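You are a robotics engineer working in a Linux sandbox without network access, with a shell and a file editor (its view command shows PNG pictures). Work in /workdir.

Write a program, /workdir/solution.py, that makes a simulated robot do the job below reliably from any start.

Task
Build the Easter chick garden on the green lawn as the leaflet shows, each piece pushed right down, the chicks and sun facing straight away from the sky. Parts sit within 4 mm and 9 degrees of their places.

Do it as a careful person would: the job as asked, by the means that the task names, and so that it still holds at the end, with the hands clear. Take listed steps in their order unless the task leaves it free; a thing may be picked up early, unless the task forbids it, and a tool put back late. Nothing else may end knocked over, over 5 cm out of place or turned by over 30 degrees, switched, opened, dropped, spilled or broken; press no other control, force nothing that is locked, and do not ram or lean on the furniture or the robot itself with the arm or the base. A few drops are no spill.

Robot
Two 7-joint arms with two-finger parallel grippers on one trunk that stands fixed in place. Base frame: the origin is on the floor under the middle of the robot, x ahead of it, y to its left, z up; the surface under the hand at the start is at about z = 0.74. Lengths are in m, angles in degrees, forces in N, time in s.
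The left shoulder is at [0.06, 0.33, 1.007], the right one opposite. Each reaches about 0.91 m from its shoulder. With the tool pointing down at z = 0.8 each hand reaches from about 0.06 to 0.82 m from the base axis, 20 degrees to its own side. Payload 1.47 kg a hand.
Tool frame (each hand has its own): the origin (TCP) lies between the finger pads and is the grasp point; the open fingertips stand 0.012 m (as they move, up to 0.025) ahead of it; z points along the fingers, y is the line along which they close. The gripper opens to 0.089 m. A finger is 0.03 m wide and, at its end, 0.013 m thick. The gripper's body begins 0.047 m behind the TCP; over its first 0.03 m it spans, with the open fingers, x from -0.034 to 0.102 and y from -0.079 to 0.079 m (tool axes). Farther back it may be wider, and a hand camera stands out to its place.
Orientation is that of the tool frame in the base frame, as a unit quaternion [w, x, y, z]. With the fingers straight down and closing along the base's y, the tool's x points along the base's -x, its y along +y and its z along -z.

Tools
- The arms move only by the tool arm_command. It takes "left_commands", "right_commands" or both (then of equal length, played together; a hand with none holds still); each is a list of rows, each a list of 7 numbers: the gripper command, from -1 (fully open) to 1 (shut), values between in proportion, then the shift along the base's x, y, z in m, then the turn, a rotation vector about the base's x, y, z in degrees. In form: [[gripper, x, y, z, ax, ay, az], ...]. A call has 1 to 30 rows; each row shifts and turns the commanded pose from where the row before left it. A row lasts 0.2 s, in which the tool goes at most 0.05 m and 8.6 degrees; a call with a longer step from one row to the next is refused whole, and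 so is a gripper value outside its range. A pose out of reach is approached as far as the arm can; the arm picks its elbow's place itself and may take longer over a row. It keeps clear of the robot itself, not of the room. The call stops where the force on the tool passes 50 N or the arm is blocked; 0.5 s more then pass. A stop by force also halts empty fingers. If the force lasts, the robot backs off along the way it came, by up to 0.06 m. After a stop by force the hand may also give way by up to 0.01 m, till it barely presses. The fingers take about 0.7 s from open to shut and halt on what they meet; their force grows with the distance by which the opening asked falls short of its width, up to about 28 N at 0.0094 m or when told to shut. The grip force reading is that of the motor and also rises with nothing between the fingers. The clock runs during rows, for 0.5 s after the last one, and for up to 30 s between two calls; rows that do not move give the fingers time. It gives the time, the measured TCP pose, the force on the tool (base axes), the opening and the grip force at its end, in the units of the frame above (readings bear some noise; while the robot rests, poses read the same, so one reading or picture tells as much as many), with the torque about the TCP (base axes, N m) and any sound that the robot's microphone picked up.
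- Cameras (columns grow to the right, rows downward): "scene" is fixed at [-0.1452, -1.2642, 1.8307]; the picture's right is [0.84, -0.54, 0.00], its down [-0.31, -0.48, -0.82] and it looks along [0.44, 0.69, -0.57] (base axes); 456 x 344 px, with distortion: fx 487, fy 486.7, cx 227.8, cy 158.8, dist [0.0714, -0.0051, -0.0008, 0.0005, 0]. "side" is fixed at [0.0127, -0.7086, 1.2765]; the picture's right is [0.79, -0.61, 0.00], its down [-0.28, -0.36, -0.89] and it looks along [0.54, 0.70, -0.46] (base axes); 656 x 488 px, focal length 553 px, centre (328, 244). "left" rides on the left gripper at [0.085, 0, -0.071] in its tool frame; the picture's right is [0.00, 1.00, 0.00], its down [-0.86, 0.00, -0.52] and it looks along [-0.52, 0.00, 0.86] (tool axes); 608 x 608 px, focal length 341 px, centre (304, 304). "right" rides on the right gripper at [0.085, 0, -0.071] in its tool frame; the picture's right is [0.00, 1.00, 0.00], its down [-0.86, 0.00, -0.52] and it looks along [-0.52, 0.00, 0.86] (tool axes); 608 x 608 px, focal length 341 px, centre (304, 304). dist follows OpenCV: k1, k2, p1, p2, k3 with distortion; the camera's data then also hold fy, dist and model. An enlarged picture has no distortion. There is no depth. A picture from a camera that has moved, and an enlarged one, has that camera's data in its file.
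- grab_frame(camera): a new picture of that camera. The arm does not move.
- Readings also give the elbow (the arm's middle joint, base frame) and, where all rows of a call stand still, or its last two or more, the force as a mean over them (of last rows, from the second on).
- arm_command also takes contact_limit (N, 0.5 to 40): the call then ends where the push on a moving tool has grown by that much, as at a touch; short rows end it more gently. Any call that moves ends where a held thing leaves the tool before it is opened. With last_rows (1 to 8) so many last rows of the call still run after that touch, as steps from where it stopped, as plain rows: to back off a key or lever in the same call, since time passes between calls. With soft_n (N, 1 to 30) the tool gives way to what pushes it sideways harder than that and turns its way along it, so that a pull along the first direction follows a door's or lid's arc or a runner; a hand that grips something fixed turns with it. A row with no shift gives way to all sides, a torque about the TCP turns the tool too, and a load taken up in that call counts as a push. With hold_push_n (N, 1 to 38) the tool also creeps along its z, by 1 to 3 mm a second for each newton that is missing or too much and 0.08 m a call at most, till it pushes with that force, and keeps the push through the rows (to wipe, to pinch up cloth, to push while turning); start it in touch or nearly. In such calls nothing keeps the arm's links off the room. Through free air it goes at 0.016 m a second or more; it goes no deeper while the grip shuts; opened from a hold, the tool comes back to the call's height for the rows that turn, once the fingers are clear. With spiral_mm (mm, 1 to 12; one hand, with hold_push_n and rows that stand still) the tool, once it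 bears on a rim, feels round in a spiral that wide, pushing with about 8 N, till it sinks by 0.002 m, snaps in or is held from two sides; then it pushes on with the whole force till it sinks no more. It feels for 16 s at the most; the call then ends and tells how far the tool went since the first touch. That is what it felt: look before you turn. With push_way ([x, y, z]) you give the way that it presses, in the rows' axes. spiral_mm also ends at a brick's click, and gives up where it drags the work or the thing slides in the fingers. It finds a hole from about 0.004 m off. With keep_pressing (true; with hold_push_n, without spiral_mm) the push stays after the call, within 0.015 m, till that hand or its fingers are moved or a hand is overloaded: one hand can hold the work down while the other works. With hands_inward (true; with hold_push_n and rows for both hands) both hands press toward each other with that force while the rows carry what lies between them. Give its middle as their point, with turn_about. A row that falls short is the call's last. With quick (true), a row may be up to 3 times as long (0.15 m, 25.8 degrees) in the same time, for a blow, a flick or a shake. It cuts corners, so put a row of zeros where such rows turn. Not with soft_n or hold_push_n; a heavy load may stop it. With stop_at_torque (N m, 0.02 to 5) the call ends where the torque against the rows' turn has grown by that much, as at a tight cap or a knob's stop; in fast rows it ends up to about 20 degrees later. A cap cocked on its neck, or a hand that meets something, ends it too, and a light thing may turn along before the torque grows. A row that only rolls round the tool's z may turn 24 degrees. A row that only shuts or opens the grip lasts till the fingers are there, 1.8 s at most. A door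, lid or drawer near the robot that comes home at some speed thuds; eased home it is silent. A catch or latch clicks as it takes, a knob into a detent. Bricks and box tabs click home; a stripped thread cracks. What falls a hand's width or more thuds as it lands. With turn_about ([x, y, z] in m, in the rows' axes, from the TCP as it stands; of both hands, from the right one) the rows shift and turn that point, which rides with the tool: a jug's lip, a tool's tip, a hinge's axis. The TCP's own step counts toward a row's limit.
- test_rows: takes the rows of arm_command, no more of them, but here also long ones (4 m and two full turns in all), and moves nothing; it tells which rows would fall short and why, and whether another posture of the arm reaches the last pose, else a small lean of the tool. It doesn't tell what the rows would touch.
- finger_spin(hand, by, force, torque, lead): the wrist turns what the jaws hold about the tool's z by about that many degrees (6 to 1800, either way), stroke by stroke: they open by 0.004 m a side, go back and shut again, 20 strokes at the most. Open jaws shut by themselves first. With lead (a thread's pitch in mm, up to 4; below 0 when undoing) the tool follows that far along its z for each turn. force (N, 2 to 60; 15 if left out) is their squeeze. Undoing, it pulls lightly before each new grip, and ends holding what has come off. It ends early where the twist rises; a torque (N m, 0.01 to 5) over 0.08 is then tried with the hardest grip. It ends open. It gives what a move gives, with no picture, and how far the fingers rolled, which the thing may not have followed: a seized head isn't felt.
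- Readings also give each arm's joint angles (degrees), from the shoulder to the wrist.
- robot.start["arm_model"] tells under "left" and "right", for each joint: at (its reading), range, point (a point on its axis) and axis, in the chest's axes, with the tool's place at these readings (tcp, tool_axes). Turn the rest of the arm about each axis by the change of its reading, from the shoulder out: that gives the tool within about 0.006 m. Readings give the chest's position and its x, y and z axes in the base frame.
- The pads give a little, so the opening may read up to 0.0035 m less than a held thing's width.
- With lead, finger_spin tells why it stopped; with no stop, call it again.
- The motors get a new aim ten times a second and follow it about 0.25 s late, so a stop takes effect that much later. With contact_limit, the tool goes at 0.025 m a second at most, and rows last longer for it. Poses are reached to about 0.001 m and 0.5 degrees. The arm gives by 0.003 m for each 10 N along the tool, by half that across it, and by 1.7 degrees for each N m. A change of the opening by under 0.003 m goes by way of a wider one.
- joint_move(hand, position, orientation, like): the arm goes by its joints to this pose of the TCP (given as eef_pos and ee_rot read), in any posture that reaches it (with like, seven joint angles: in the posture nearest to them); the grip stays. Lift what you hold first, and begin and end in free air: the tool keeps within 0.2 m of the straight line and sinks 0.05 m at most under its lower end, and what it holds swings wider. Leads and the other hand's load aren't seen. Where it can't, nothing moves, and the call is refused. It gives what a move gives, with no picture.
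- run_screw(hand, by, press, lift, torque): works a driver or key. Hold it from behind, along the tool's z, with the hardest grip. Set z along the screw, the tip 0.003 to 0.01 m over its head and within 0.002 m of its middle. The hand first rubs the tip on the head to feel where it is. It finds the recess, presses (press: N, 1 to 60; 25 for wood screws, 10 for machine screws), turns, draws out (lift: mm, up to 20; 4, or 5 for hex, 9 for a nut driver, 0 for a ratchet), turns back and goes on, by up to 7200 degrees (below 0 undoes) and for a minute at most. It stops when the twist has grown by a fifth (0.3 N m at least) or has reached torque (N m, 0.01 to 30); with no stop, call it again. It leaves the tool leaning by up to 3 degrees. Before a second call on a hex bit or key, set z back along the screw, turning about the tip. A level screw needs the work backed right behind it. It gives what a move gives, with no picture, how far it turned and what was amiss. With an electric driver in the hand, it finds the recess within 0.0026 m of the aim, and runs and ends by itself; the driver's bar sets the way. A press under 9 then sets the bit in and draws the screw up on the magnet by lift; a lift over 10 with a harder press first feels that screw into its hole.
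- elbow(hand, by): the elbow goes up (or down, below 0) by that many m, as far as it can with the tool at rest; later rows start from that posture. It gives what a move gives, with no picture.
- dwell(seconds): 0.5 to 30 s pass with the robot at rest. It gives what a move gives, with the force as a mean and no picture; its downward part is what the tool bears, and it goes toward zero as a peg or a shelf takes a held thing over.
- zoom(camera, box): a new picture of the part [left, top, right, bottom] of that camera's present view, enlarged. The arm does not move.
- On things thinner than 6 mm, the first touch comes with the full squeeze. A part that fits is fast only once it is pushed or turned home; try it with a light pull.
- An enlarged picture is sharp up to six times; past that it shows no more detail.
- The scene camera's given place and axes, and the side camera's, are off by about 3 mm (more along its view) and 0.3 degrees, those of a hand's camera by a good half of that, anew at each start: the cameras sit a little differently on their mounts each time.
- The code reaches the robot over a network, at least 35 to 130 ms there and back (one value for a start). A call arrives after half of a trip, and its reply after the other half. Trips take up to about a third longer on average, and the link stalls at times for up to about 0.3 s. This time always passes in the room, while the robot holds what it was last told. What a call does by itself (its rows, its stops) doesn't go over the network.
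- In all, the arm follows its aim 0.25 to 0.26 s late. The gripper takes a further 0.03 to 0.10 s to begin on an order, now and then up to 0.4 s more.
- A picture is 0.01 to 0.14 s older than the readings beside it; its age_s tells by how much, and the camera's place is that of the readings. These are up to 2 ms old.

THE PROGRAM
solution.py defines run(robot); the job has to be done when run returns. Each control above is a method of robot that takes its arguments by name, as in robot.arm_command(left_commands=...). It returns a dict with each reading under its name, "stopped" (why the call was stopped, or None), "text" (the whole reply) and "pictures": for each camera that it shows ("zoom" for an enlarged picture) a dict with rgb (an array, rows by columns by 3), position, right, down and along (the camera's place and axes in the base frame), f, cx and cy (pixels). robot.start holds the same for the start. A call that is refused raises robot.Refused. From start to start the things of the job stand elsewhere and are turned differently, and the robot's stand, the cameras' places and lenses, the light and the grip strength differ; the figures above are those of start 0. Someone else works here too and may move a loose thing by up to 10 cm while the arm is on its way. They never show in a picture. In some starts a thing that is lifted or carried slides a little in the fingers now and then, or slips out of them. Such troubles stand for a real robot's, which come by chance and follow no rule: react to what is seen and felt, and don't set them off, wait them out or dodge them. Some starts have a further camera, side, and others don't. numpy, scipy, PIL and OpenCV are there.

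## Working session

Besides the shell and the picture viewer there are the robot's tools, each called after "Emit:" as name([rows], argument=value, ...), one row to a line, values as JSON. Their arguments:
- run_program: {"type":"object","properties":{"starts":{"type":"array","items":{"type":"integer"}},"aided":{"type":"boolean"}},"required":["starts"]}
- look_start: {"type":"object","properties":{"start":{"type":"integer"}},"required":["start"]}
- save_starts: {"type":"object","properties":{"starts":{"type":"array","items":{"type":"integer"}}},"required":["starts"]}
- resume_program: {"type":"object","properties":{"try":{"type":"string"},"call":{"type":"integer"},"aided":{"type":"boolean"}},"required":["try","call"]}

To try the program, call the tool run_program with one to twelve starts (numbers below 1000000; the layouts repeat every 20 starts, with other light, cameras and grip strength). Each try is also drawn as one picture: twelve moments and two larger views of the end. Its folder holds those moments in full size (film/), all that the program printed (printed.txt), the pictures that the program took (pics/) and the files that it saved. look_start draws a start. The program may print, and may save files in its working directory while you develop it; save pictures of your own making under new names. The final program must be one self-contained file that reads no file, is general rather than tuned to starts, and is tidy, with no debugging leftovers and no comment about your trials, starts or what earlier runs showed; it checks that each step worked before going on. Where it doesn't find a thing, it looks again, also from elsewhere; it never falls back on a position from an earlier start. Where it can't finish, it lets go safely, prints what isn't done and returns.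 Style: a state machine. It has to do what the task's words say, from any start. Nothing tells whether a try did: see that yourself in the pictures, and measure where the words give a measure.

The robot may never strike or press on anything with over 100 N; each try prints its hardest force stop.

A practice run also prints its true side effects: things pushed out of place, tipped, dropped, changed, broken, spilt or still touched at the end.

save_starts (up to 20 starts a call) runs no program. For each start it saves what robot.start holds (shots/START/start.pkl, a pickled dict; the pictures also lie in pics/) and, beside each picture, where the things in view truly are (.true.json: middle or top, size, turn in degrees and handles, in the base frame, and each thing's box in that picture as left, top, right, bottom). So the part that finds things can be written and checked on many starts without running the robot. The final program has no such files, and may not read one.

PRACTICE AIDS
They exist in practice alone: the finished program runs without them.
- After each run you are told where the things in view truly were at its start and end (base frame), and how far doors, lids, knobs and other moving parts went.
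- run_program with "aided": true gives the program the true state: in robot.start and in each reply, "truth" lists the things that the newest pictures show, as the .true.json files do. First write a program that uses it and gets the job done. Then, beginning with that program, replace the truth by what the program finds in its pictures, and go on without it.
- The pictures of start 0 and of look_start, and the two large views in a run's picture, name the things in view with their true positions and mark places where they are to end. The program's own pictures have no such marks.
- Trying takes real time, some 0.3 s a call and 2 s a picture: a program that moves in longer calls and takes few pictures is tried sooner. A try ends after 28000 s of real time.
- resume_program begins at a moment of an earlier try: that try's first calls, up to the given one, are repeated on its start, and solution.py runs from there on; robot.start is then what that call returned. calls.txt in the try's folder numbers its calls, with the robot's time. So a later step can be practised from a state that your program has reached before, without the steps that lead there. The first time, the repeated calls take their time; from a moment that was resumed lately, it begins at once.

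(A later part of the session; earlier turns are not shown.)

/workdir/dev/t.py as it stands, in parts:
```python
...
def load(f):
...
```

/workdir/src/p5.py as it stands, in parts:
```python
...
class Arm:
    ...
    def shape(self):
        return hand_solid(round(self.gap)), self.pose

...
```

Emit:
run_program(starts=[62,63,64,65,66,67,68,69])

```text
start 62: the program ran to its end; ended at 976 s after 477 calls; force stops 0; side effects: none; picture: runs/019_start62/film.png
truly, at the start (base frame, m): sky backdrop middle [0.58, 0.367, 0.822], turned 0.0 degrees; foam sun middle [0.71, 0.215, 0.825], turned -90.0 degrees; picket panel middle [0.655, 0.321, 0.787], turned 0.0 degrees; picket panel middle [0.505, 0.321, 0.787], turned 0.0 degrees; picket panel middle [0.655, 0.276, 0.787], turned 0.0 degrees; picket panel middle [0.505, 0.276, 0.787], turned 0.0 degrees; card wicket middle [0.639, 0.215, 0.787], turned -90.0 degrees; raffia nest middle [0.55, 0.212, 0.772], turned -90.0 degrees; striped egg middle [0.46, 0.212, 0.783], turned -90.0 degrees; foam tulip middle [0.456, -0.405, 0.787], turned -90.0 degrees; foam tulip middle [0.58, -0.405, 0.787], turned -90.0 degrees; foam tulip middle [0.704, -0.405, 0.787], turned -90.0 degrees; foam tulip middle [0.518, -0.405, 0.787], turned -90.0 degrees; foam tulip middle [0.642, -0.405, 0.787], turned -90.0 degrees; chick body middle [0.471, -0.261, 0.783], turned -70.0 degrees; chick head middle [0.466, -0.337, 0.776], turned -120.0 degrees
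truly, at the end (base frame, m): sky backdrop middle [0.64, -0.026, 0.835], turned -90.0 degrees; foam sun middle [0.613, -0.134, 0.838], turned -90.0 degrees; picket panel middle [0.54, -0.174, 0.8], turned 0.0 degrees; picket panel middle [0.447, -0.113, 0.8], turned -90.0 degrees; picket panel middle [0.54, 0.122, 0.8], turned 0.0 degrees; picket panel middle [0.449, 0.063, 0.8], turned -90.0 degrees; card wicket middle [0.449, -0.026, 0.8], turned -90.0 degrees; raffia nest middle [0.595, -0.022, 0.785], turned -90.0 degrees; striped egg middle [0.595, -0.022, 0.81], turned -90.0 degrees; foam tulip middle [0.486, -0.137, 0.8], turned -90.0 degrees; foam tulip middle [0.608, 0.037, 0.8], turned -90.0 degrees; foam tulip middle [0.605, -0.081, 0.8], turned -90.0 degrees; foam tulip middle [0.485, 0.086, 0.8], turned -90.0 degrees; foam tulip middle [0.605, 0.087, 0.8], turned -90.0 degrees; chick body middle [0.542, -0.097, 0.796], turned -90.0 degrees; chick head middle [0.535, -0.098, 0.833], turned -90.0 degrees
end 975.6 setbacks []

start 63: the program ran to its end; ended at 1034 s after 508 calls; force stops 0; side effects: none; picture: runs/019_start63/film.png
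truly, at the start (base frame, m): sky backdrop middle [0.58, 0.367, 0.822], turned 0.0 degrees; foam sun middle [0.71, 0.215, 0.825], turned -90.0 degrees; picket panel middle [0.655, 0.321, 0.787], turned 0.0 degrees; picket panel middle [0.505, 0.321, 0.787], turned 0.0 degrees; picket panel middle [0.655, 0.276, 0.787], turned 0.0 degrees; picket panel middle [0.505, 0.276, 0.787], turned 0.0 degrees; card wicket middle [0.639, 0.215, 0.787], turned -90.0 degrees; raffia nest middle [0.55, 0.212, 0.772], turned -90.0 degrees; striped egg middle [0.46, 0.212, 0.783], turned -90.0 degrees; foam tulip middle [0.456, -0.405, 0.787], turned -90.0 degrees; foam tulip middle [0.58, -0.405, 0.787], turned -90.0 degrees; foam tulip middle [0.704, -0.405, 0.787], turned -90.0 degrees; foam tulip middle [0.518, -0.405, 0.787], turned -90.0 degrees; foam tulip middle [0.642, -0.405, 0.787], turned -90.0 degrees; chick body middle [0.471, -0.261, 0.783], turned -70.0 degrees; chick head middle [0.466, -0.337, 0.776], turned -120.0 degrees
truly, at the end (base frame, m): sky backdrop middle [0.643, -0.024, 0.835], turned -90.0 degrees; foam sun middle [0.613, -0.133, 0.838], turned -90.0 degrees; picket panel middle [0.54, -0.173, 0.8], turned 0.0 degrees; picket panel middle [0.448, -0.112, 0.8], turned 90.0 degrees; picket panel middle [0.54, 0.123, 0.8], turned 0.0 degrees; picket panel middle [0.446, 0.064, 0.8], turned -90.0 degrees; card wicket middle [0.447, -0.025, 0.8], turned -90.0 degrees; raffia nest middle [0.595, -0.02, 0.785], turned -90.0 degrees; striped egg middle [0.595, -0.02, 0.81], turned -90.0 degrees; foam tulip middle [0.486, -0.137, 0.8], turned -45.0 degrees; foam tulip middle [0.608, 0.038, 0.8], turned -90.0 degrees; foam tulip middle [0.605, -0.08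, 0.8], turned -90.0 degrees; foam tulip middle [0.485, 0.088, 0.8], turned -90.0 degrees; foam tulip middle [0.607, 0.086, 0.8], turned -90.0 degrees; chick body middle [0.542, -0.097, 0.796], turned -90.0 degrees; chick head middle [0.535, -0.097, 0.833], turned -90.0 degrees
end 1033.8 setbacks []

start 64: the program ran to its end; ended at 968 s after 494 calls; force stops 0; side effects: none; picture: runs/019_start64/film.png
truly, at the start (base frame, m): sky backdrop middle [0.58, 0.367, 0.822], turned 0.0 degrees; foam sun middle [0.71, 0.215, 0.825], turned -90.0 degrees; picket panel middle [0.655, 0.321, 0.787], turned 0.0 degrees; picket panel middle [0.505, 0.321, 0.787], turned 0.0 degrees; picket panel middle [0.655, 0.276, 0.787], turned 0.0 degrees; picket panel middle [0.505, 0.276, 0.787], turned 0.0 degrees; card wicket middle [0.639, 0.215, 0.787], turned -90.0 degrees; raffia nest middle [0.55, 0.212, 0.772], turned -90.0 degrees; striped egg middle [0.46, 0.212, 0.783], turned -90.0 degrees; foam tulip middle [0.456, -0.405, 0.787], turned -90.0 degrees; foam tulip middle [0.58, -0.405, 0.787], turned -90.0 degrees; foam tulip middle [0.704, -0.405, 0.787], turned -90.0 degrees; foam tulip middle [0.518, -0.405, 0.787], turned -90.0 degrees; foam tulip middle [0.642, -0.405, 0.787], turned -90.0 degrees; chick body middle [0.471, -0.261, 0.783], turned -70.0 degrees; chick head middle [0.466, -0.337, 0.776], turned -120.0 degrees
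truly, at the end (base frame, m): sky backdrop middle [0.643, -0.024, 0.835], turned -90.0 degrees; foam sun middle [0.614, -0.133, 0.838], turned -90.0 degrees; picket panel middle [0.54, -0.172, 0.8], turned 0.0 degrees; picket panel middle [0.448, -0.113, 0.8], turned -90.0 degrees; picket panel middle [0.54, 0.123, 0.8], turned 0.0 degrees; picket panel middle [0.448, 0.063, 0.8], turned -90.0 degrees; card wicket middle [0.447, -0.026, 0.8], turned -90.0 degrees; raffia nest middle [0.595, -0.021, 0.785], turned -91.0 degrees; striped egg middle [0.595, -0.02, 0.81], turned -91.0 degrees; foam tulip middle [0.487, -0.139, 0.8], turned -90.0 degrees; foam tulip middle [0.607, 0.038, 0.8], turned -90.0 degrees; foam tulip middle [0.606, -0.08, 0.8], turned -90.0 degrees; foam tulip middle [0.484, 0.087, 0.8], turned -90.0 degrees; foam tulip middle [0.605, 0.088, 0.8], turned -90.0 degrees; chick body middle [0.542, -0.096, 0.796], turned -88.0 degrees; chick head middle [0.535, -0.096, 0.833], turned -88.0 degrees
end 968.5 setbacks []

start 65: the program ran to its end; ended at 1014 s after 504 calls; force stops 0; side effects: none; picture: runs/019_start65/film.png
truly, at the start (base frame, m): sky backdrop middle [0.58, 0.367, 0.822], turned 0.0 degrees; foam sun middle [0.71, 0.215, 0.825], turned -90.0 degrees; picket panel middle [0.655, 0.321, 0.787], turned 0.0 degrees; picket panel middle [0.505, 0.321, 0.787], turned 0.0 degrees; picket panel middle [0.655, 0.276, 0.787], turned 0.0 degrees; picket panel middle [0.505, 0.276, 0.787], turned 0.0 degrees; card wicket middle [0.639, 0.215, 0.787], turned -90.0 degrees; raffia nest middle [0.55, 0.212, 0.772], turned -90.0 degrees; striped egg middle [0.46, 0.212, 0.783], turned -90.0 degrees; foam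 tulip middle [0.456, -0.405, 0.787], turned -90.0 degrees; foam tulip middle [0.58, -0.405, 0.787], turned -90.0 degrees; foam tulip middle [0.704, -0.405, 0.787], turned -90.0 degrees; foam tulip middle [0.518, -0.405, 0.787], turned -90.0 degrees; foam tulip middle [0.642, -0.405, 0.787], turned -90.0 degrees; chick body middle [0.471, -0.262, 0.783], turned -70.0 degrees; chick head middle [0.466, -0.338, 0.776], turned -120.0 degrees
truly, at the end (base frame, m): sky backdrop middle [0.647, -0.025, 0.835], turned -90.0 degrees; foam sun middle [0.613, -0.133, 0.838], turned -90.0 degrees; picket panel middle [0.539, -0.174, 0.8], turned 0.0 degrees; picket panel middle [0.447, -0.113, 0.8], turned -90.0 degrees; picket panel middle [0.54, 0.123, 0.8], turned 0.0 degrees; picket panel middle [0.446, 0.063, 0.8], turned 90.0 degrees; card wicket middle [0.446, -0.025, 0.8], turned -90.0 degrees; raffia nest middle [0.595, -0.021, 0.785], turned -90.0 degrees; striped egg middle [0.595, -0.02, 0.81], turned -91.0 degrees; foam tulip middle [0.484, -0.136, 0.8], turned -107.0 degrees; foam tulip middle [0.607, 0.037, 0.8], turned -90.0 degrees; foam tulip middle [0.605, -0.08, 0.8], turned -90.0 degrees; foam tulip middle [0.485, 0.088, 0.8], turned -90.0 degrees; foam tulip middle [0.606, 0.087, 0.8], turned -91.0 degrees; chick body middle [0.541, -0.097, 0.796], turned -90.0 degrees; chick head middle [0.535, -0.097, 0.833], turned -89.0 degrees
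end 1013.6 setbacks []

start 66: the program ran to its end; ended at 1177 s after 561 calls; force stops 0; side effects: none; picture: runs/019_start66/film.png
truly, at the start (base frame, m): sky backdrop middle [0.58, 0.367, 0.822], turned 0.0 degrees; foam sun middle [0.71, 0.215, 0.825], turned -90.0 degrees; picket panel middle [0.655, 0.321, 0.787], turned 0.0 degrees; picket panel middle [0.505, 0.321, 0.787], turned 0.0 degrees; picket panel middle [0.655, 0.276, 0.787], turned 0.0 degrees; picket panel middle [0.505, 0.276, 0.787], turned 0.0 degrees; card wicket middle [0.639, 0.215, 0.787], turned -90.0 degrees; raffia nest middle [0.55, 0.212, 0.772], turned -90.0 degrees; striped egg middle [0.46, 0.212, 0.783], turned -90.0 degrees; foam tulip middle [0.456, -0.405, 0.787], turned -90.0 degrees; foam tulip middle [0.58, -0.405, 0.787], turned -90.0 degrees; foam tulip middle [0.704, -0.405, 0.787], turned -90.0 degrees; foam tulip middle [0.518, -0.405, 0.787], turned -90.0 degrees; foam tulip middle [0.642, -0.405, 0.787], turned -90.0 degrees; chick body middle [0.471, -0.261, 0.783], turned -70.0 degrees; chick head middle [0.466, -0.337, 0.776], turned -120.0 degrees
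truly, at the end (base frame, m): sky backdrop middle [0.643, -0.025, 0.835], turned -90.0 degrees; foam sun middle [0.613, -0.133, 0.838], turned -90.0 degrees; picket panel middle [0.54, -0.173, 0.8], turned 0.0 degrees; picket panel middle [0.448, -0.114, 0.8], turned -90.0 degrees; picket panel middle [0.539, 0.123, 0.8], turned 0.0 degrees; picket panel middle [0.447, 0.062, 0.8], turned -90.0 degrees; card wicket middle [0.449, -0.026, 0.8], turned -90.0 degrees; raffia nest middle [0.595, -0.022, 0.785], turned -90.0 degrees; striped egg middle [0.595, -0.022, 0.81], turned -89.0 degrees; foam tulip middle [0.486, -0.138, 0.8], turned -90.0 degrees; foam tulip middle [0.607, 0.037, 0.8], turned -90.0 degrees; foam tulip middle [0.604, -0.082, 0.8], turned -90.0 degrees; foam tulip middle [0.483, 0.087, 0.8], turned -105.0 degrees; foam tulip middle [0.605, 0.087, 0.8], turned -90.0 degrees; chick body middle [0.542, -0.097, 0.796], turned -90.0 degrees; chick head middle [0.536, -0.097, 0.833], turned -90.0 degrees
Setback in pick: the piece has left the fingers
end 1176.5 setbacks ['the piece has left the fingers']

start 67: the program ran to its end; ended at 1021 s after 521 calls; force stops 0; side effects: none; picture: runs/019_start67/film.png
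truly, at the start (base frame, m): sky backdrop middle [0.58, 0.367, 0.822], turned 0.0 degrees; foam sun middle [0.71, 0.215, 0.825], turned -90.0 degrees; picket panel middle [0.655, 0.321, 0.787], turned 0.0 degrees; picket panel middle [0.505, 0.321, 0.787], turned 0.0 degrees; picket panel middle [0.655, 0.276, 0.787], turned 0.0 degrees; picket panel middle [0.505, 0.276, 0.787], turned 0.0 degrees; card wicket middle [0.639, 0.215, 0.787], turned -90.0 degrees; raffia nest middle [0.55, 0.212, 0.772], turned -90.0 degrees; striped egg middle [0.46, 0.212, 0.783], turned -90.0 degrees; foam tulip middle [0.456, -0.405, 0.787], turned -90.0 degrees; foam tulip middle [0.58, -0.405, 0.787], turned -90.0 degrees; foam tulip middle [0.704, -0.405, 0.787], turned -90.0 degrees; foam tulip middle [0.518, -0.405, 0.787], turned -90.0 degrees; foam tulip middle [0.642, -0.405, 0.787], turned -90.0 degrees; chick body middle [0.471, -0.262, 0.783], turned -70.0 degrees; chick head middle [0.466, -0.338, 0.776], turned -120.0 degrees
truly, at the end (base frame, m): sky backdrop middle [0.643, -0.026, 0.835], turned -90.0 degrees; foam sun middle [0.613, -0.134, 0.838], turned -90.0 degrees; picket panel middle [0.541, -0.174, 0.8], turned 0.0 degrees; picket panel middle [0.447, -0.114, 0.8], turned -90.0 degrees; picket panel middle [0.54, 0.122, 0.8], turned 0.0 degrees; picket panel middle [0.447, 0.062, 0.8], turned -90.0 degrees; card wicket middle [0.449, -0.026, 0.8], turned -90.0 degrees; raffia nest middle [0.595, -0.022, 0.785], turned -90.0 degrees; striped egg middle [0.595, -0.022, 0.81], turned -90.0 degrees; foam tulip middle [0.484, -0.139, 0.8], turned -90.0 degrees; foam tulip middle [0.608, 0.037, 0.8], turned -90.0 degrees; foam tulip middle [0.606,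 -0.08, 0.8], turned -90.0 degrees; foam tulip middle [0.485, 0.086, 0.8], turned -90.0 degrees; foam tulip middle [0.607, 0.085, 0.8], turned -68.0 degrees; chick body middle [0.542, -0.098, 0.796], turned -90.0 degrees; chick head middle [0.536, -0.098, 0.833], turned -90.0 degrees
end 1020.9 setbacks []

start 68: the program ran to its end; ended at 1024 s after 511 calls; force stops 0; side effects: none; picture: runs/019_start68/film.png
truly, at the start (base frame, m): sky backdrop middle [0.58, 0.367, 0.822], turned 0.0 degrees; foam sun middle [0.71, 0.215, 0.825], turned -90.0 degrees; picket panel middle [0.655, 0.321, 0.787], turned 0.0 degrees; picket panel middle [0.505, 0.321, 0.787], turned 0.0 degrees; picket panel middle [0.655, 0.276, 0.787], turned 0.0 degrees; picket panel middle [0.505, 0.276, 0.787], turned 0.0 degrees; card wicket middle [0.639, 0.215, 0.787], turned -90.0 degrees; raffia nest middle [0.55, 0.212, 0.772], turned -90.0 degrees; striped egg middle [0.46, 0.212, 0.783], turned -90.0 degrees; foam tulip middle [0.456, -0.405, 0.787], turned -90.0 degrees; foam tulip middle [0.58, -0.405, 0.787], turned -90.0 degrees; foam tulip middle [0.704, -0.405, 0.787], turned -90.0 degrees; foam tulip middle [0.518, -0.405, 0.787], turned -90.0 degrees; foam tulip middle [0.642, -0.405, 0.787], turned -90.0 degrees; chick body middle [0.471, -0.261, 0.783], turned -70.0 degrees; chick head middle [0.466, -0.337, 0.776], turned -120.0 degrees
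truly, at the end (base frame, m): sky backdrop middle [0.644, -0.024, 0.835], turned -90.0 degrees; foam sun middle [0.613, -0.132, 0.838], turned -90.0 degrees; picket panel middle [0.54, -0.173, 0.8], turned 0.0 degrees; picket panel middle [0.447, -0.113, 0.8], turned 90.0 degrees; picket panel middle [0.54, 0.123, 0.8], turned 0.0 degrees; picket panel middle [0.448, 0.064, 0.8], turned -90.0 degrees; card wicket middle [0.449, -0.025, 0.8], turned -90.0 degrees; raffia nest middle [0.595, -0.02, 0.785], turned -91.0 degrees; striped egg middle [0.596, -0.02, 0.81], turned -90.0 degrees; foam tulip middle [0.485, -0.137, 0.8], turned -90.0 degrees; foam tulip middle [0.606, 0.038, 0.8], turned -90.0 degrees; foam tulip middle [0.606, -0.08, 0.8], turned -90.0 degrees; foam tulip middle [0.485, 0.088, 0.8], turned -68.0 degrees; foam tulip middle [0.605, 0.088, 0.8], turned -90.0 degrees; chick body middle [0.542, -0.096, 0.796], turned -89.0 degrees; chick head middle [0.535, -0.097, 0.833], turned -90.0 degrees
end 1024.1 setbacks []

start 69: the program ran to its end; ended at 1028 s after 521 calls; force stops 0; side effects: none; picture: runs/019_start69/film.png
truly, at the start (base frame, m): sky backdrop middle [0.58, 0.367, 0.822], turned 0.0 degrees; foam sun middle [0.71, 0.215, 0.825], turned -90.0 degrees; picket panel middle [0.655, 0.321, 0.787], turned 0.0 degrees; picket panel middle [0.505, 0.321, 0.787], turned 0.0 degrees; picket panel middle [0.655, 0.276, 0.787], turned 0.0 degrees; picket panel middle [0.505, 0.276, 0.787], turned 0.0 degrees; card wicket middle [0.639, 0.215, 0.787], turned -90.0 degrees; raffia nest middle [0.55, 0.212, 0.772], turned -90.0 degrees; striped egg middle [0.46, 0.212, 0.783], turned -90.0 degrees; foam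 tulip middle [0.456, -0.405, 0.787], turned -90.0 degrees; foam tulip middle [0.58, -0.405, 0.787], turned -90.0 degrees; foam tulip middle [0.704, -0.405, 0.787], turned -90.0 degrees; foam tulip middle [0.518, -0.405, 0.787], turned -90.0 degrees; foam tulip middle [0.642, -0.405, 0.787], turned -90.0 degrees; chick body middle [0.471, -0.261, 0.783], turned -70.0 degrees; chick head middle [0.466, -0.337, 0.776], turned -120.0 degrees
truly, at the end (base frame, m): sky backdrop middle [0.643, -0.025, 0.835], turned -90.0 degrees; foam sun middle [0.612, -0.133, 0.838], turned -90.0 degrees; picket panel middle [0.539, -0.173, 0.8], turned 0.0 degrees; picket panel middle [0.445, -0.113, 0.8], turned 90.0 degrees; picket panel middle [0.54, 0.124, 0.8], turned 0.0 degrees; picket panel middle [0.447, 0.063, 0.8], turned 90.0 degrees; card wicket middle [0.447, -0.024, 0.8], turned -90.0 degrees; raffia nest middle [0.594, -0.021, 0.785], turned -90.0 degrees; striped egg middle [0.594, -0.021, 0.81], turned -45.0 degrees; foam tulip middle [0.485, -0.136, 0.8], turned -90.0 degrees; foam tulip middle [0.607, 0.037, 0.8], turned -91.0 degrees; foam tulip middle [0.605, -0.08, 0.8], turned -90.0 degrees; foam tulip middle [0.485, 0.088, 0.8], turned -90.0 degrees; foam tulip middle [0.606, 0.087, 0.8], turned -91.0 degrees; chick body middle [0.541, -0.096, 0.796], turned -90.0 degrees; chick head middle [0.534, -0.097, 0.833], turned -90.0 degrees
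end 1028.2 setbacks []
```

```bash
cd /workdir; for d in runs/019_* runs/018_start55 runs/018_start59; do echo $d; grep -a -A12 "== sky" $d/log.txt | grep -a "probe\|level\|push\|check sky\|held" | cut -c1-140 | sed 's/  */ /g'; grep -a "check sky" $d/log.txt | tail -1 | cut -c1-140; done; grep -a "FAULT" runs/019*/log.txt | cut -c1-150
```

```text
runs/019_start62
 257 #110 probe (-2.5, 0) [-3.2 0.3 3.6] -> [-3. 0.2 -5.9] False [0.1, -0.7, -0.7]
 263 #111 level [ -0.1 0.5 -12.5] False [-0.3, -0.9, -1.2]
 265 #112 push [0.1 0.6 0.1] False [-1.0, 1.0, 5.8]
 272 #119 check sky 2 [-0.4 -0.7 -2.3] [-0.1 -0.1 -0.1] 0.3 
   960 #476 check sky 3 [0.8 0.4 0.2] [ 3.8 -0.  -0.1] 0.85 
runs/019_start63
 257 #115 probe (-2.5, 0) [-3.1 -0.2 3.7] -> [-3.5 0.1 -5.7] False [1.6, -0.2, -0.2]
 262 #116 level [ 0.3 -0.4 -12.1] False [-0.5, -1.0, 0.4]
 264 #117 push [0.3 0.1 3.9] True [-0.4, -0.5, 0.0]
 266 #118 push [0.2 0.4 3.9] False [-0.7, -1.0, 10.5]
 274 #125 check sky 2 [-1.6 -0.1 -0.8] [-0.2 -0.3 -0.1] 0.9 
  1018 #507 check sky 3 [-0.6  0.5  0.6] [ 0.7 -0.  -0.1] 0.82 
runs/019_start64
 263 #121 probe (-2.5, 0) [-2.3 -0.2 3.6] -> [-1.3 -0.7 -5.5] False [0.6, -0.4, 0.0]
 268 #122 level [ -0.4 -0.8 -11.2] False [0.2, -0.7, -0.1]
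 270 #123 push [0.1 0.3 0.7] False [-1.3, 2.2, 6.2]
 278 #130 check sky 2 [-1.1 -0.3 -0.5] [ 0.9 -0.2 -0.1] 0.87 
   953 #493 check sky 3 [-0.8  0.5  0. ] [0.2 0.1 0.3] 0.85 
runs/019_start65
 262 #116 probe (-2.5, 0) [-3. 0.1 4.4] -> [-2.6 -0.2 -5.7] False [0.0, 0.0, -0.7]
 267 #117 level [ -1. 0.7 -11.1] False [-0.6, -0.4, 0.7]
 269 #118 push [-0.4 0.3 -0.1] False [-1.7, 0.0, 5.3]
 277 #125 check sky 2 [-1.3 0.9 -0.1] [-1.4 -0.1 0.1] 0.81 
   997 #503 check sky 3 [0.2 0.9 0.2] [-2.9  0.1 -0. ] 0.84 
runs/019_start66
 257 #111 probe (-2.5, 0) [-2.4 0.1 3.3] -> [-2.6 0.6 -5.9] False [0.9, -0.2, -0.4]
 262 #112 level [ -1.1 -0.6 -10.5] False [-0.5, 0.2, -0.5]
 264 #113 push [-1.2 0.5 0.2] False [-1.6, 0.2, 5.8]
 272 #120 check sky 2 [-1. 0.3 -0.3] [-0.1 -0. -0.2] 0.88 
  1163 #560 check sky 3 [-0.2  0.3 -0.1] [ 0.3  0.  -0. ] 0.84 
runs/019_start67
 259 #113 probe (-2.5, 0) [-2.3 0.1 2.8] -> [-2.6 1. -3.6] False [-1.0, 0.3, 0.4]
 264 #114 level [ -0.2 0.3 -12.8] False [0.1, 1.4, 0.0]
 266 #115 push [-0.3 1.1 -0.5] False [-0.5, 0.9, 5.4]
 274 #122 check sky 2 [-0.3 0.3 -0.8] [ 0. -0.1 -0.2] 0.89 
  1007 #520 check sky 3 [ 1.2  0.9 -1.3] [ 0.1 -0.1 -0.1] 0.86 
runs/019_start68
 254 #114 probe (-2.5, 0) [-2.9 -0.2 3.7] -> [-3.2 -0.2 -5.5] False [0.5, -0.2, 0.3]
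 259 #115 level [ -0.5 0.4 -12. ] False [0.8, 0.3, -1.1]
 261 #116 push [-0.2 0.2 -0.1] False [-2.7, 1.5, 6.4]
 269 #123 check sky 2 [-1.1 0.3 -0.1] [-0.1 -0. -0.1] 0.78 
   955 #490 check sky 3 [-0.7  0.6 -0.5] [ 0.  -0.1 -0.2] 0.77 
runs/019_start69
 276 #122 probe (-2.5, 0) [-2.4 0.1 3.1] -> [-2.2 0. -4.6] False [1.7, 0.0, -0.1]
 281 #123 level [-0.7 0.4 -6.2] False [-0.1, 2.9, 7.5]
 283 #124 push [-0.6 0. 9.9] True [1.3, 1.0, 1.0]
 285 #125 push [-0.5 0.7 9.9] True [0.3, 1.5, 1.2]
 291 #131 check sky 2 [0.1 0.2 0. ] [ 0.1 0.1 -0. ] 0.88 
  1013 #520 check sky 3 [ 0.7  0.3 -0.8] [ 0.3 -0.1 -0.3] 0.83 
runs/018_start55
 859 #318 probe (-2.5, 0) [-2.7 0.3 3.4] -> [-2.9 0.1 -4.9] False [0.2, 0.1, -0.1]
 864 #319 level [ 0.1 0. -11.9] False [1.2, -2.3, -0.1]
 866 #320 push [-0. 0.6 1.2] True [-0.5, -0.7, 0.9]
 873 #326 check sky 2 [-0.8 0.6 0.4] [-1.5 -0.1 -0.1] 0.81 true [-0. 0. 1.1] yaw 0 tilt 2
  2349 #1001 check sky 3 [-0.6  1.1 -0.4] [-3.6  0.1  0.1] 0.76 true [ 1.2 -0.5  0.8] yaw -0 tilt 3
runs/018_start59
 466 #184 probe (-2.5, 0) [-2.6 0.1 3. ] -> [-2. -0.6 -4.1] False [-1.1, 0.3, -0.1]
 471 #185 level [ 0.7 -0.1 -10.4] False [0.1, -2.1, 0.2]
 474 #186 push [ 0.9 -0.1 1. ] True [-0.8, -1.0, 1.0]
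 480 #192 check sky 2 [ 0. 0.2 -0.8] [-1.1 0. -0.1] 0.85 true [-0.5 0.6 2.2] yaw 0 tilt 1
  2735 #1079 check sky 3 [ 0.1  1.  -0. ] [-3.4 -0.1 -0.2] 0.83 true [-0.   0.8  1.5] yaw 0 tilt 3
runs/019_start63/log.txt:   827 #418 FAULT fence panel 2 [ 1.  -2.1  3.6] [-2.9  2.4  1.2] 0.53 
runs/019_start68/log.txt:   955 #490 FAULT sun 3 [ 0.6 -0.1 -0.9] [ 0.2 -0.1 -0.4] 0.18 
runs/019_start68/log.txt:   955 #490 FAULT chick head 3 [-0.   0.2  0.5] [   0.    -0.2 -110. ] 0.39 
runs/019_start69/log.txt:   863 #453 FAULT fence panel 2 [0.7 0.9 4.7] [ 2.   3.7 -1.3] 0.55 
```

View /workdir/runs/019_start66/film.png

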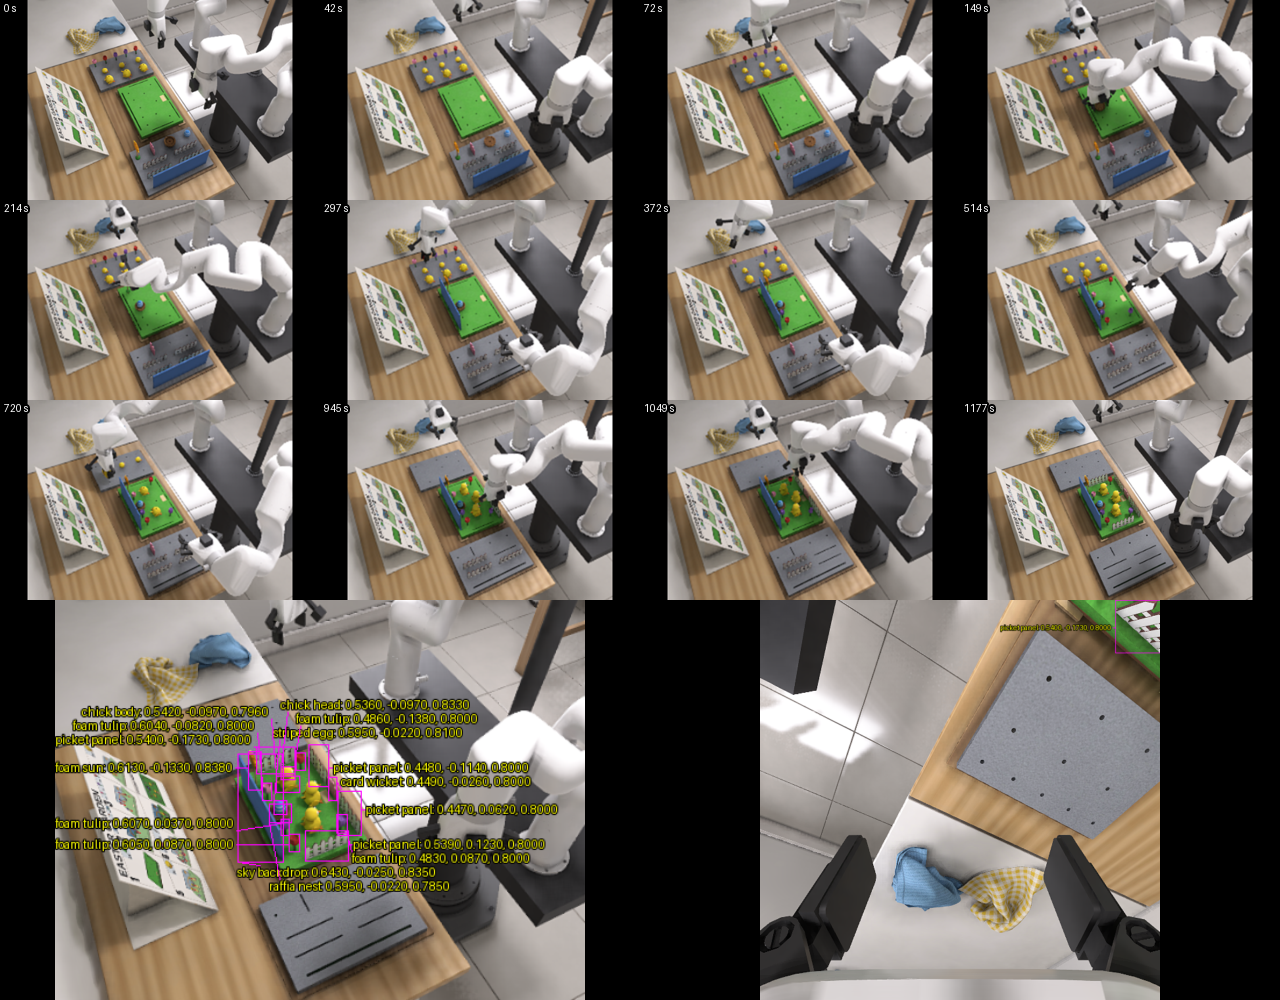

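```bash
cd /workdir; python - <<'EOF'
import pickle,glob,os
for d in sorted(glob.glob('runs/01[3-8]_*')):
    if not os.path.exists(d+'/trace.pkl'): continue
    try: T=pickle.load(open(d+'/trace.pkl','rb'))
    except Exception: continue
    out=[];last=None;clock=0
    for i,c in enumerate(T):
        clock=c[2].get('clock',clock)
        t=c[2].get('truth')
        if t:
            t=t['things'] if isinstance(t,dict) else t
            s=[x for x in t if 'sky' in x['name']]
            if s and abs(s[0]['centre'][1])<.06 and s[0]['centre'][2]<.84:
                k=(round(s[0]['centre'][0]*1000),s[0]['tilt'])
                if k!=last: out.append((round(clock),*k)); last=k
    print(d[5:],out[:9])
EOF
```

```text
013_start28 [(282, 643, 0), (284, 644, 0), (286, 643, 0), (1048, 644, 0)]
013_start29 [(291, 642, 0), (293, 643, 0), (296, 642, 0), (298, 643, 0), (864, 642, 0), (1062, 643, 0)]
013_start30 [(294, 643, 0), (297, 646, 3), (299, 643, 0)]
013_start31 [(275, 643, 0), (279, 646, 3), (281, 643, 0), (991, 642, 0), (1041, 643, 0)]
013_start32 [(302, 644, 0), (303, 643, 0)]
013_start33 [(290, 643, 0), (292, 644, 1), (294, 644, 0), (295, 645, 1), (358, 645, 2), (681, 646, 2), (850, 646, 3)]
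013_start34 [(288, 644, 0), (291, 645, 1), (473, 645, 2), (864, 646, 2), (1071, 647, 3), (1217, 646, 3), (1219, 647, 3)]
013_start35 [(279, 643, 0), (283, 646, 3)]
013_start36 [(274, 643, 0), (279, 641, 2), (317, 640, 2), (381, 640, 3), (959, 639, 3)]
013_start37 [(284, 643, 0), (288, 645, 2), (290, 643, 0), (984, 642, 0)]
013_start38 [(275, 643, 0), (276, 646, 2), (278, 643, 0), (636, 644, 0), (844, 643, 0)]
013_start39 [(276, 643, 0)]
014_start40 []
014_start41 []
015_start40 [(706, 644, 0), (710, 643, 0), (2193, 644, 0), (2447, 647, 3)]
015_start41 [(569, 642, 0), (571, 643, 0), (2322, 647, 3)]
016_start42 []
016_start43 []
016_start44 []
017_start48 [(293, 643, 0), (296, 644, 0), (300, 643, 0), (302, 640, 2), (305, 643, 0), (2383, 644, 0), (2648, 643, 0), (2675, 644, 0)]
018_start54 [(278, 643, 0), (284, 646, 2), (286, 643, 0), (400, 647, 3), (1020, 646, 2), (1416, 644, 0), (1423, 646, 2), (1425, 644, 0), (1506, 643, 0)]
018_start55 [(864, 643, 0), (869, 645, 2), (1161, 646, 2), (1233, 646, 3), (2014, 647, 3)]
018_start56 [(670, 643, 0), (676, 642, 1), (793, 641, 1), (912, 644, 1), (1048, 642, 0), (1049, 643, 0), (1429, 644, 0), (1662, 643, 0), (3133, 644, 0)]
018_start57 [(259, 643, 0), (543, 642, 0), (1762, 643, 0)]
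018_start58 [(291, 642, 0), (296, 643, 0), (1155, 646, 2), (1159, 646, 3), (1418, 646, 2), (2557, 644, 0), (2558, 644, 1), (2560, 641, 2), (2562, 644, 0)]
018_start59 [(471, 643, 0), (476, 644, 1), (766, 644, 2), (831, 645, 2), (2032, 646, 3)]
018_start60 [(456, 643, 0), (457, 644, 0), (458, 643, 0)]
018_start61 [(258, 644, 0), (261, 644, 1), (262, 645, 1), (657, 645, 2), (1246, 646, 2), (1293, 646, 3), (1318, 647, 3), (1494, 648, 3), (3937, 649, 3)]
```

```bash
cd /workdir; python - <<'EOF'
import pickle,numpy as np
np.set_printoptions(precision=1,suppress=True,linewidth=200)
for d,a,b in (('018_start54',276,288),('018_start55',862,874),('018_start59',470,482),('018_start61',256,266),('018_start57',257,268),('013_start36',273,283)):
    T=pickle.load(open(f'runs/{d}/trace.pkl','rb')); print(d)
    for i,c in enumerate(T):
        o=c[2]
        if a<=o.get('clock',0)<=b and c[0]=='arm_command':
            t=o.get('truth'); t=t['things'] if isinstance(t,dict) else t
            s=[x for x in t if 'sky' in x['name']]
            rows=np.array(c[1].get('left_commands') or c[1].get('right_commands'))
            print(' ',i,round(o['clock'],1),len(rows),'cmd',round((1-rows[0,0])*44.5,1),rows[:,1:4].sum(0)*1000,'pos',np.array(o['left_eef_pos'])*1000,'gap',round(o['left_finger_gap']*1000,1),o['left_ft_force'],s and (s[0]['centre'],s[0]['tilt']))
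EOF
```

```text
018_start54
  122 278.0 22 cmd 0.0 [  1.3   6.9 -14.5] pos [643.2 -16.1 923.1] gap 4.6 [-0.3, 0.3, 0.2] ([0.643, -0.024, 0.836], 0)
  123 279.8 6 cmd 0.0 [ 0.   0.  -7.1] pos [643.9 -15.9 921.8] gap 5.3 [-0.1, 0.6, 7.3] ([0.643, -0.024, 0.835], 0)
  124 280.9 3 cmd 0.0 [0.  0.  2.2] pos [643.7 -16.  921.9] gap 5.3 [-0.2, 0.7, 5.9] ([0.643, -0.024, 0.835], 0)
  125 282.5 3 cmd 7.3 [0. 0. 0.] pos [643.6 -16.  921.8] gap 8.1 [0.0, -1.2, -0.5] ([0.643, -0.024, 0.835], 0)
  126 283.9 3 cmd 17.3 [0. 0. 0.] pos [643.6 -16.  921.9] gap 16.8 [0.0, -0.8, -0.1] ([0.646, -0.025, 0.835], 2)
  127 285.7 6 cmd 17.3 [-0.  26.4 36.4] pos [642.5  10.9 955. ] gap 16.8 [-0.4, 0.4, -0.5] ([0.643, -0.024, 0.835], 0)
  128 287.5 6 cmd 17.3 [ 0.  0. 30.] pos [643.1  10.4 985. ] gap 16.8 [-0.6, -0.8, 1.2] ([0.643, -0.024, 0.835], 0)
018_start55
  318 864.1 23 cmd 0.0 [ -0.2   4.2 -13.7] pos [643.3 -16.8 903.8] gap 5.2 [1.2, -2.3, -0.1] ([0.643, -0.025, 0.838], 0)
  319 866.5 8 cmd 0.0 [ 0.   0.  -8.6] pos [643.5 -16.1 900.7] gap 5.2 [-0.5, -0.7, 0.9] ([0.643, -0.024, 0.835], 0)
  320 867.7 3 cmd 7.2 [0. 0. 0.] pos [642.3 -16.6 900.8] gap 7.9 [0.2, 0.5, 0.5] ([0.643, -0.024, 0.835], 0)
  321 869.1 3 cmd 17.2 [0. 0. 0.] pos [642.3 -16.6 900.8] gap 16.7 [0.5, 0.4, -0.4] ([0.645, -0.024, 0.835], 2)
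  322 870.8 6 cmd 17.2 [-0.  25.6 37. ] pos [644.6   9.4 936.9] gap 16.7 [0.5, 0.6, -0.2] ([0.645, -0.024, 0.835], 2)
  323 872.6 6 cmd 17.2 [ 0.  0. 30.] pos [644.    9.5 967.7] gap 16.7 [0.0, -0.6, 0.3] ([0.645, -0.024, 0.835], 2)
018_start59
  184 471.2 21 cmd 0.0 [ -1.7   5.7 -15.1] pos [642.5 -17.4 903.8] gap 5.0 [0.1, -2.1, 0.2] ([0.643, -0.024, 0.839], 0)
  185 473.8 9 cmd 0.0 [  0.    0.  -10.1] pos [642.5 -18.  899.8] gap 5.0 [-0.8, -1.0, 1.0] ([0.643, -0.025, 0.835], 0)
  186 475.1 3 cmd 7.0 [0. 0. 0.] pos [642.6 -16.4 899.3] gap 7.2 [-0.4, 0.7, 0.3] ([0.643, -0.025, 0.835], 0)
  187 476.5 3 cmd 17.0 [0. 0. 0.] pos [642.6 -16.4 899.3] gap 17.1 [-0.6, 0.7, -0.3] ([0.644, -0.025, 0.835], 1)
  188 478.3 6 cmd 17.0 [-0.2 25.5 37.1] pos [642.1   9.4 936.8] gap 17.1 [-0.4, 0.3, -0.5] ([0.644, -0.025, 0.835], 1)
  189 480.1 6 cmd 17.0 [ 0.  0. 30.] pos [643.    8.5 967.1] gap 17.1 [-0.5, -0.7, 0.1] ([0.644, -0.025, 0.835], 1)
018_start61
  114 258.5 23 cmd 0.0 [  1.7   4.6 -13.5] pos [644.3 -16.  903. ] gap 4.9 [-0.5, -0.4, 0.4] ([0.644, -0.024, 0.838], 0)
  115 260.8 8 cmd 0.0 [ 0.   0.  -8.9] pos [644.6 -16.5 900.6] gap 5.1 [-0.4, -0.8, 0.8] ([0.644, -0.024, 0.835], 1)
  116 262.4 3 cmd 7.1 [0. 0. 0.] pos [645.  -15.6 900. ] gap 6.8 [-0.1, 0.2, -0.1] ([0.645, -0.024, 0.835], 1)
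  117 263.8 3 cmd 17.1 [0. 0. 0.] pos [645.  -15.7 900. ] gap 16.8 [-0.1, -0.1, -0.4] ([0.645, -0.024, 0.835], 1)
  118 265.5 6 cmd 17.1 [ 0.2 25.7 36.9] pos [644.4  10.1 937.3] gap 16.8 [-0.1, -0.2, 0.6] ([0.645, -0.024, 0.835], 1)
018_start57
  114 258.8 9 cmd 0.0 [ 0.   0.  -9.7] pos [643.6 -16.5 898.8] gap 5.2 [0.0, -1.6, 6.7] ([0.643, -0.024, 0.835], 0)
  115 260.0 3 cmd 0.0 [0. 0. 2.] pos [643.4 -16.5 898.8] gap 5.2 [0.3, -2.0, 4.0] ([0.643, -0.024, 0.835], 0)
  116 262.0 3 cmd 7.2 [0. 0. 0.] pos [643.3 -16.6 898.8] gap 8.1 [-0.2, -0.6, 0.1] ([0.643, -0.024, 0.835], 0)
  117 263.4 3 cmd 17.2 [0. 0. 0.] pos [643.3 -16.6 898.9] gap 16.7 [-0.2, 0.1, -0.3] ([0.643, -0.024, 0.835], 0)
  118 265.2 6 cmd 17.2 [-0.  26.  36.8] pos [643.1  10.7 931.5] gap 16.7 [0.1, 0.8, 0.0] ([0.643, -0.024, 0.835], 0)
  119 267.0 6 cmd 17.2 [ 0.  0. 30.] pos [642.7  10.4 961.6] gap 16.7 [-1.5, 0.3, 0.6] ([0.643, -0.024, 0.835], 0)
013_start36
  123 274.2 22 cmd 0.0 [  0.3   5.1 -12.4] pos [642.2 -17.8 905.3] gap 4.7 [0.7, -0.2, 0.8] ([0.643, -0.025, 0.839], 0)
  124 276.4 8 cmd 0.0 [ 0.   0.  -8.4] pos [642.8 -18.1 901.5] gap 5.4 [-1.6, 1.7, 7.5] ([0.643, -0.025, 0.835], 0)
  125 277.5 3 cmd 0.0 [0.  0.  2.2] pos [642.5 -18.1 901.5] gap 4.9 [-0.5, 1.4, 4.3] ([0.643, -0.025, 0.835], 0)
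  126 278.9 1 cmd 17.0 [0. 0. 0.] pos [642.3 -18.1 901.4] gap 16.9 [-0.1, 0.0, 1.0] ([0.641, -0.025, 0.835], 2)
  127 280.5 5 cmd 17.0 [ 0.  0. 36.] pos [642.1 -17.6 934.6] gap 16.9 [0.2, -0.5, -0.4] ([0.641, -0.025, 0.835], 2)
  128 282.3 6 cmd 17.0 [ 0.  0. 30.] pos [642.8 -17.5 964.6] gap 16.9 [-1.1, 0.1, -0.4] ([0.641, -0.025, 0.835], 2)
```

```bash
cd /workdir; ls runs/018_start54/*sun*; python - <<'EOF'
import cv2,glob,numpy as np
fs=sorted(glob.glob('/workdir/runs/018_start54/fit_*sun.jpg'))
ims=[cv2.imread(f) for f in fs]; print([i.shape for i in ims])
im=[i for i in ims if i.shape[1]>2000][0]
cv2.imwrite('/tmp/sun.png',cv2.resize(im,None,fx=.75,fy=.75))
EOF
```

```text
runs/018_start54/fit_0676.5_sun.jpg
runs/018_start54/fit_0799.7_sun.jpg
[(608, 1216, 3), (608, 2432, 3)]
```

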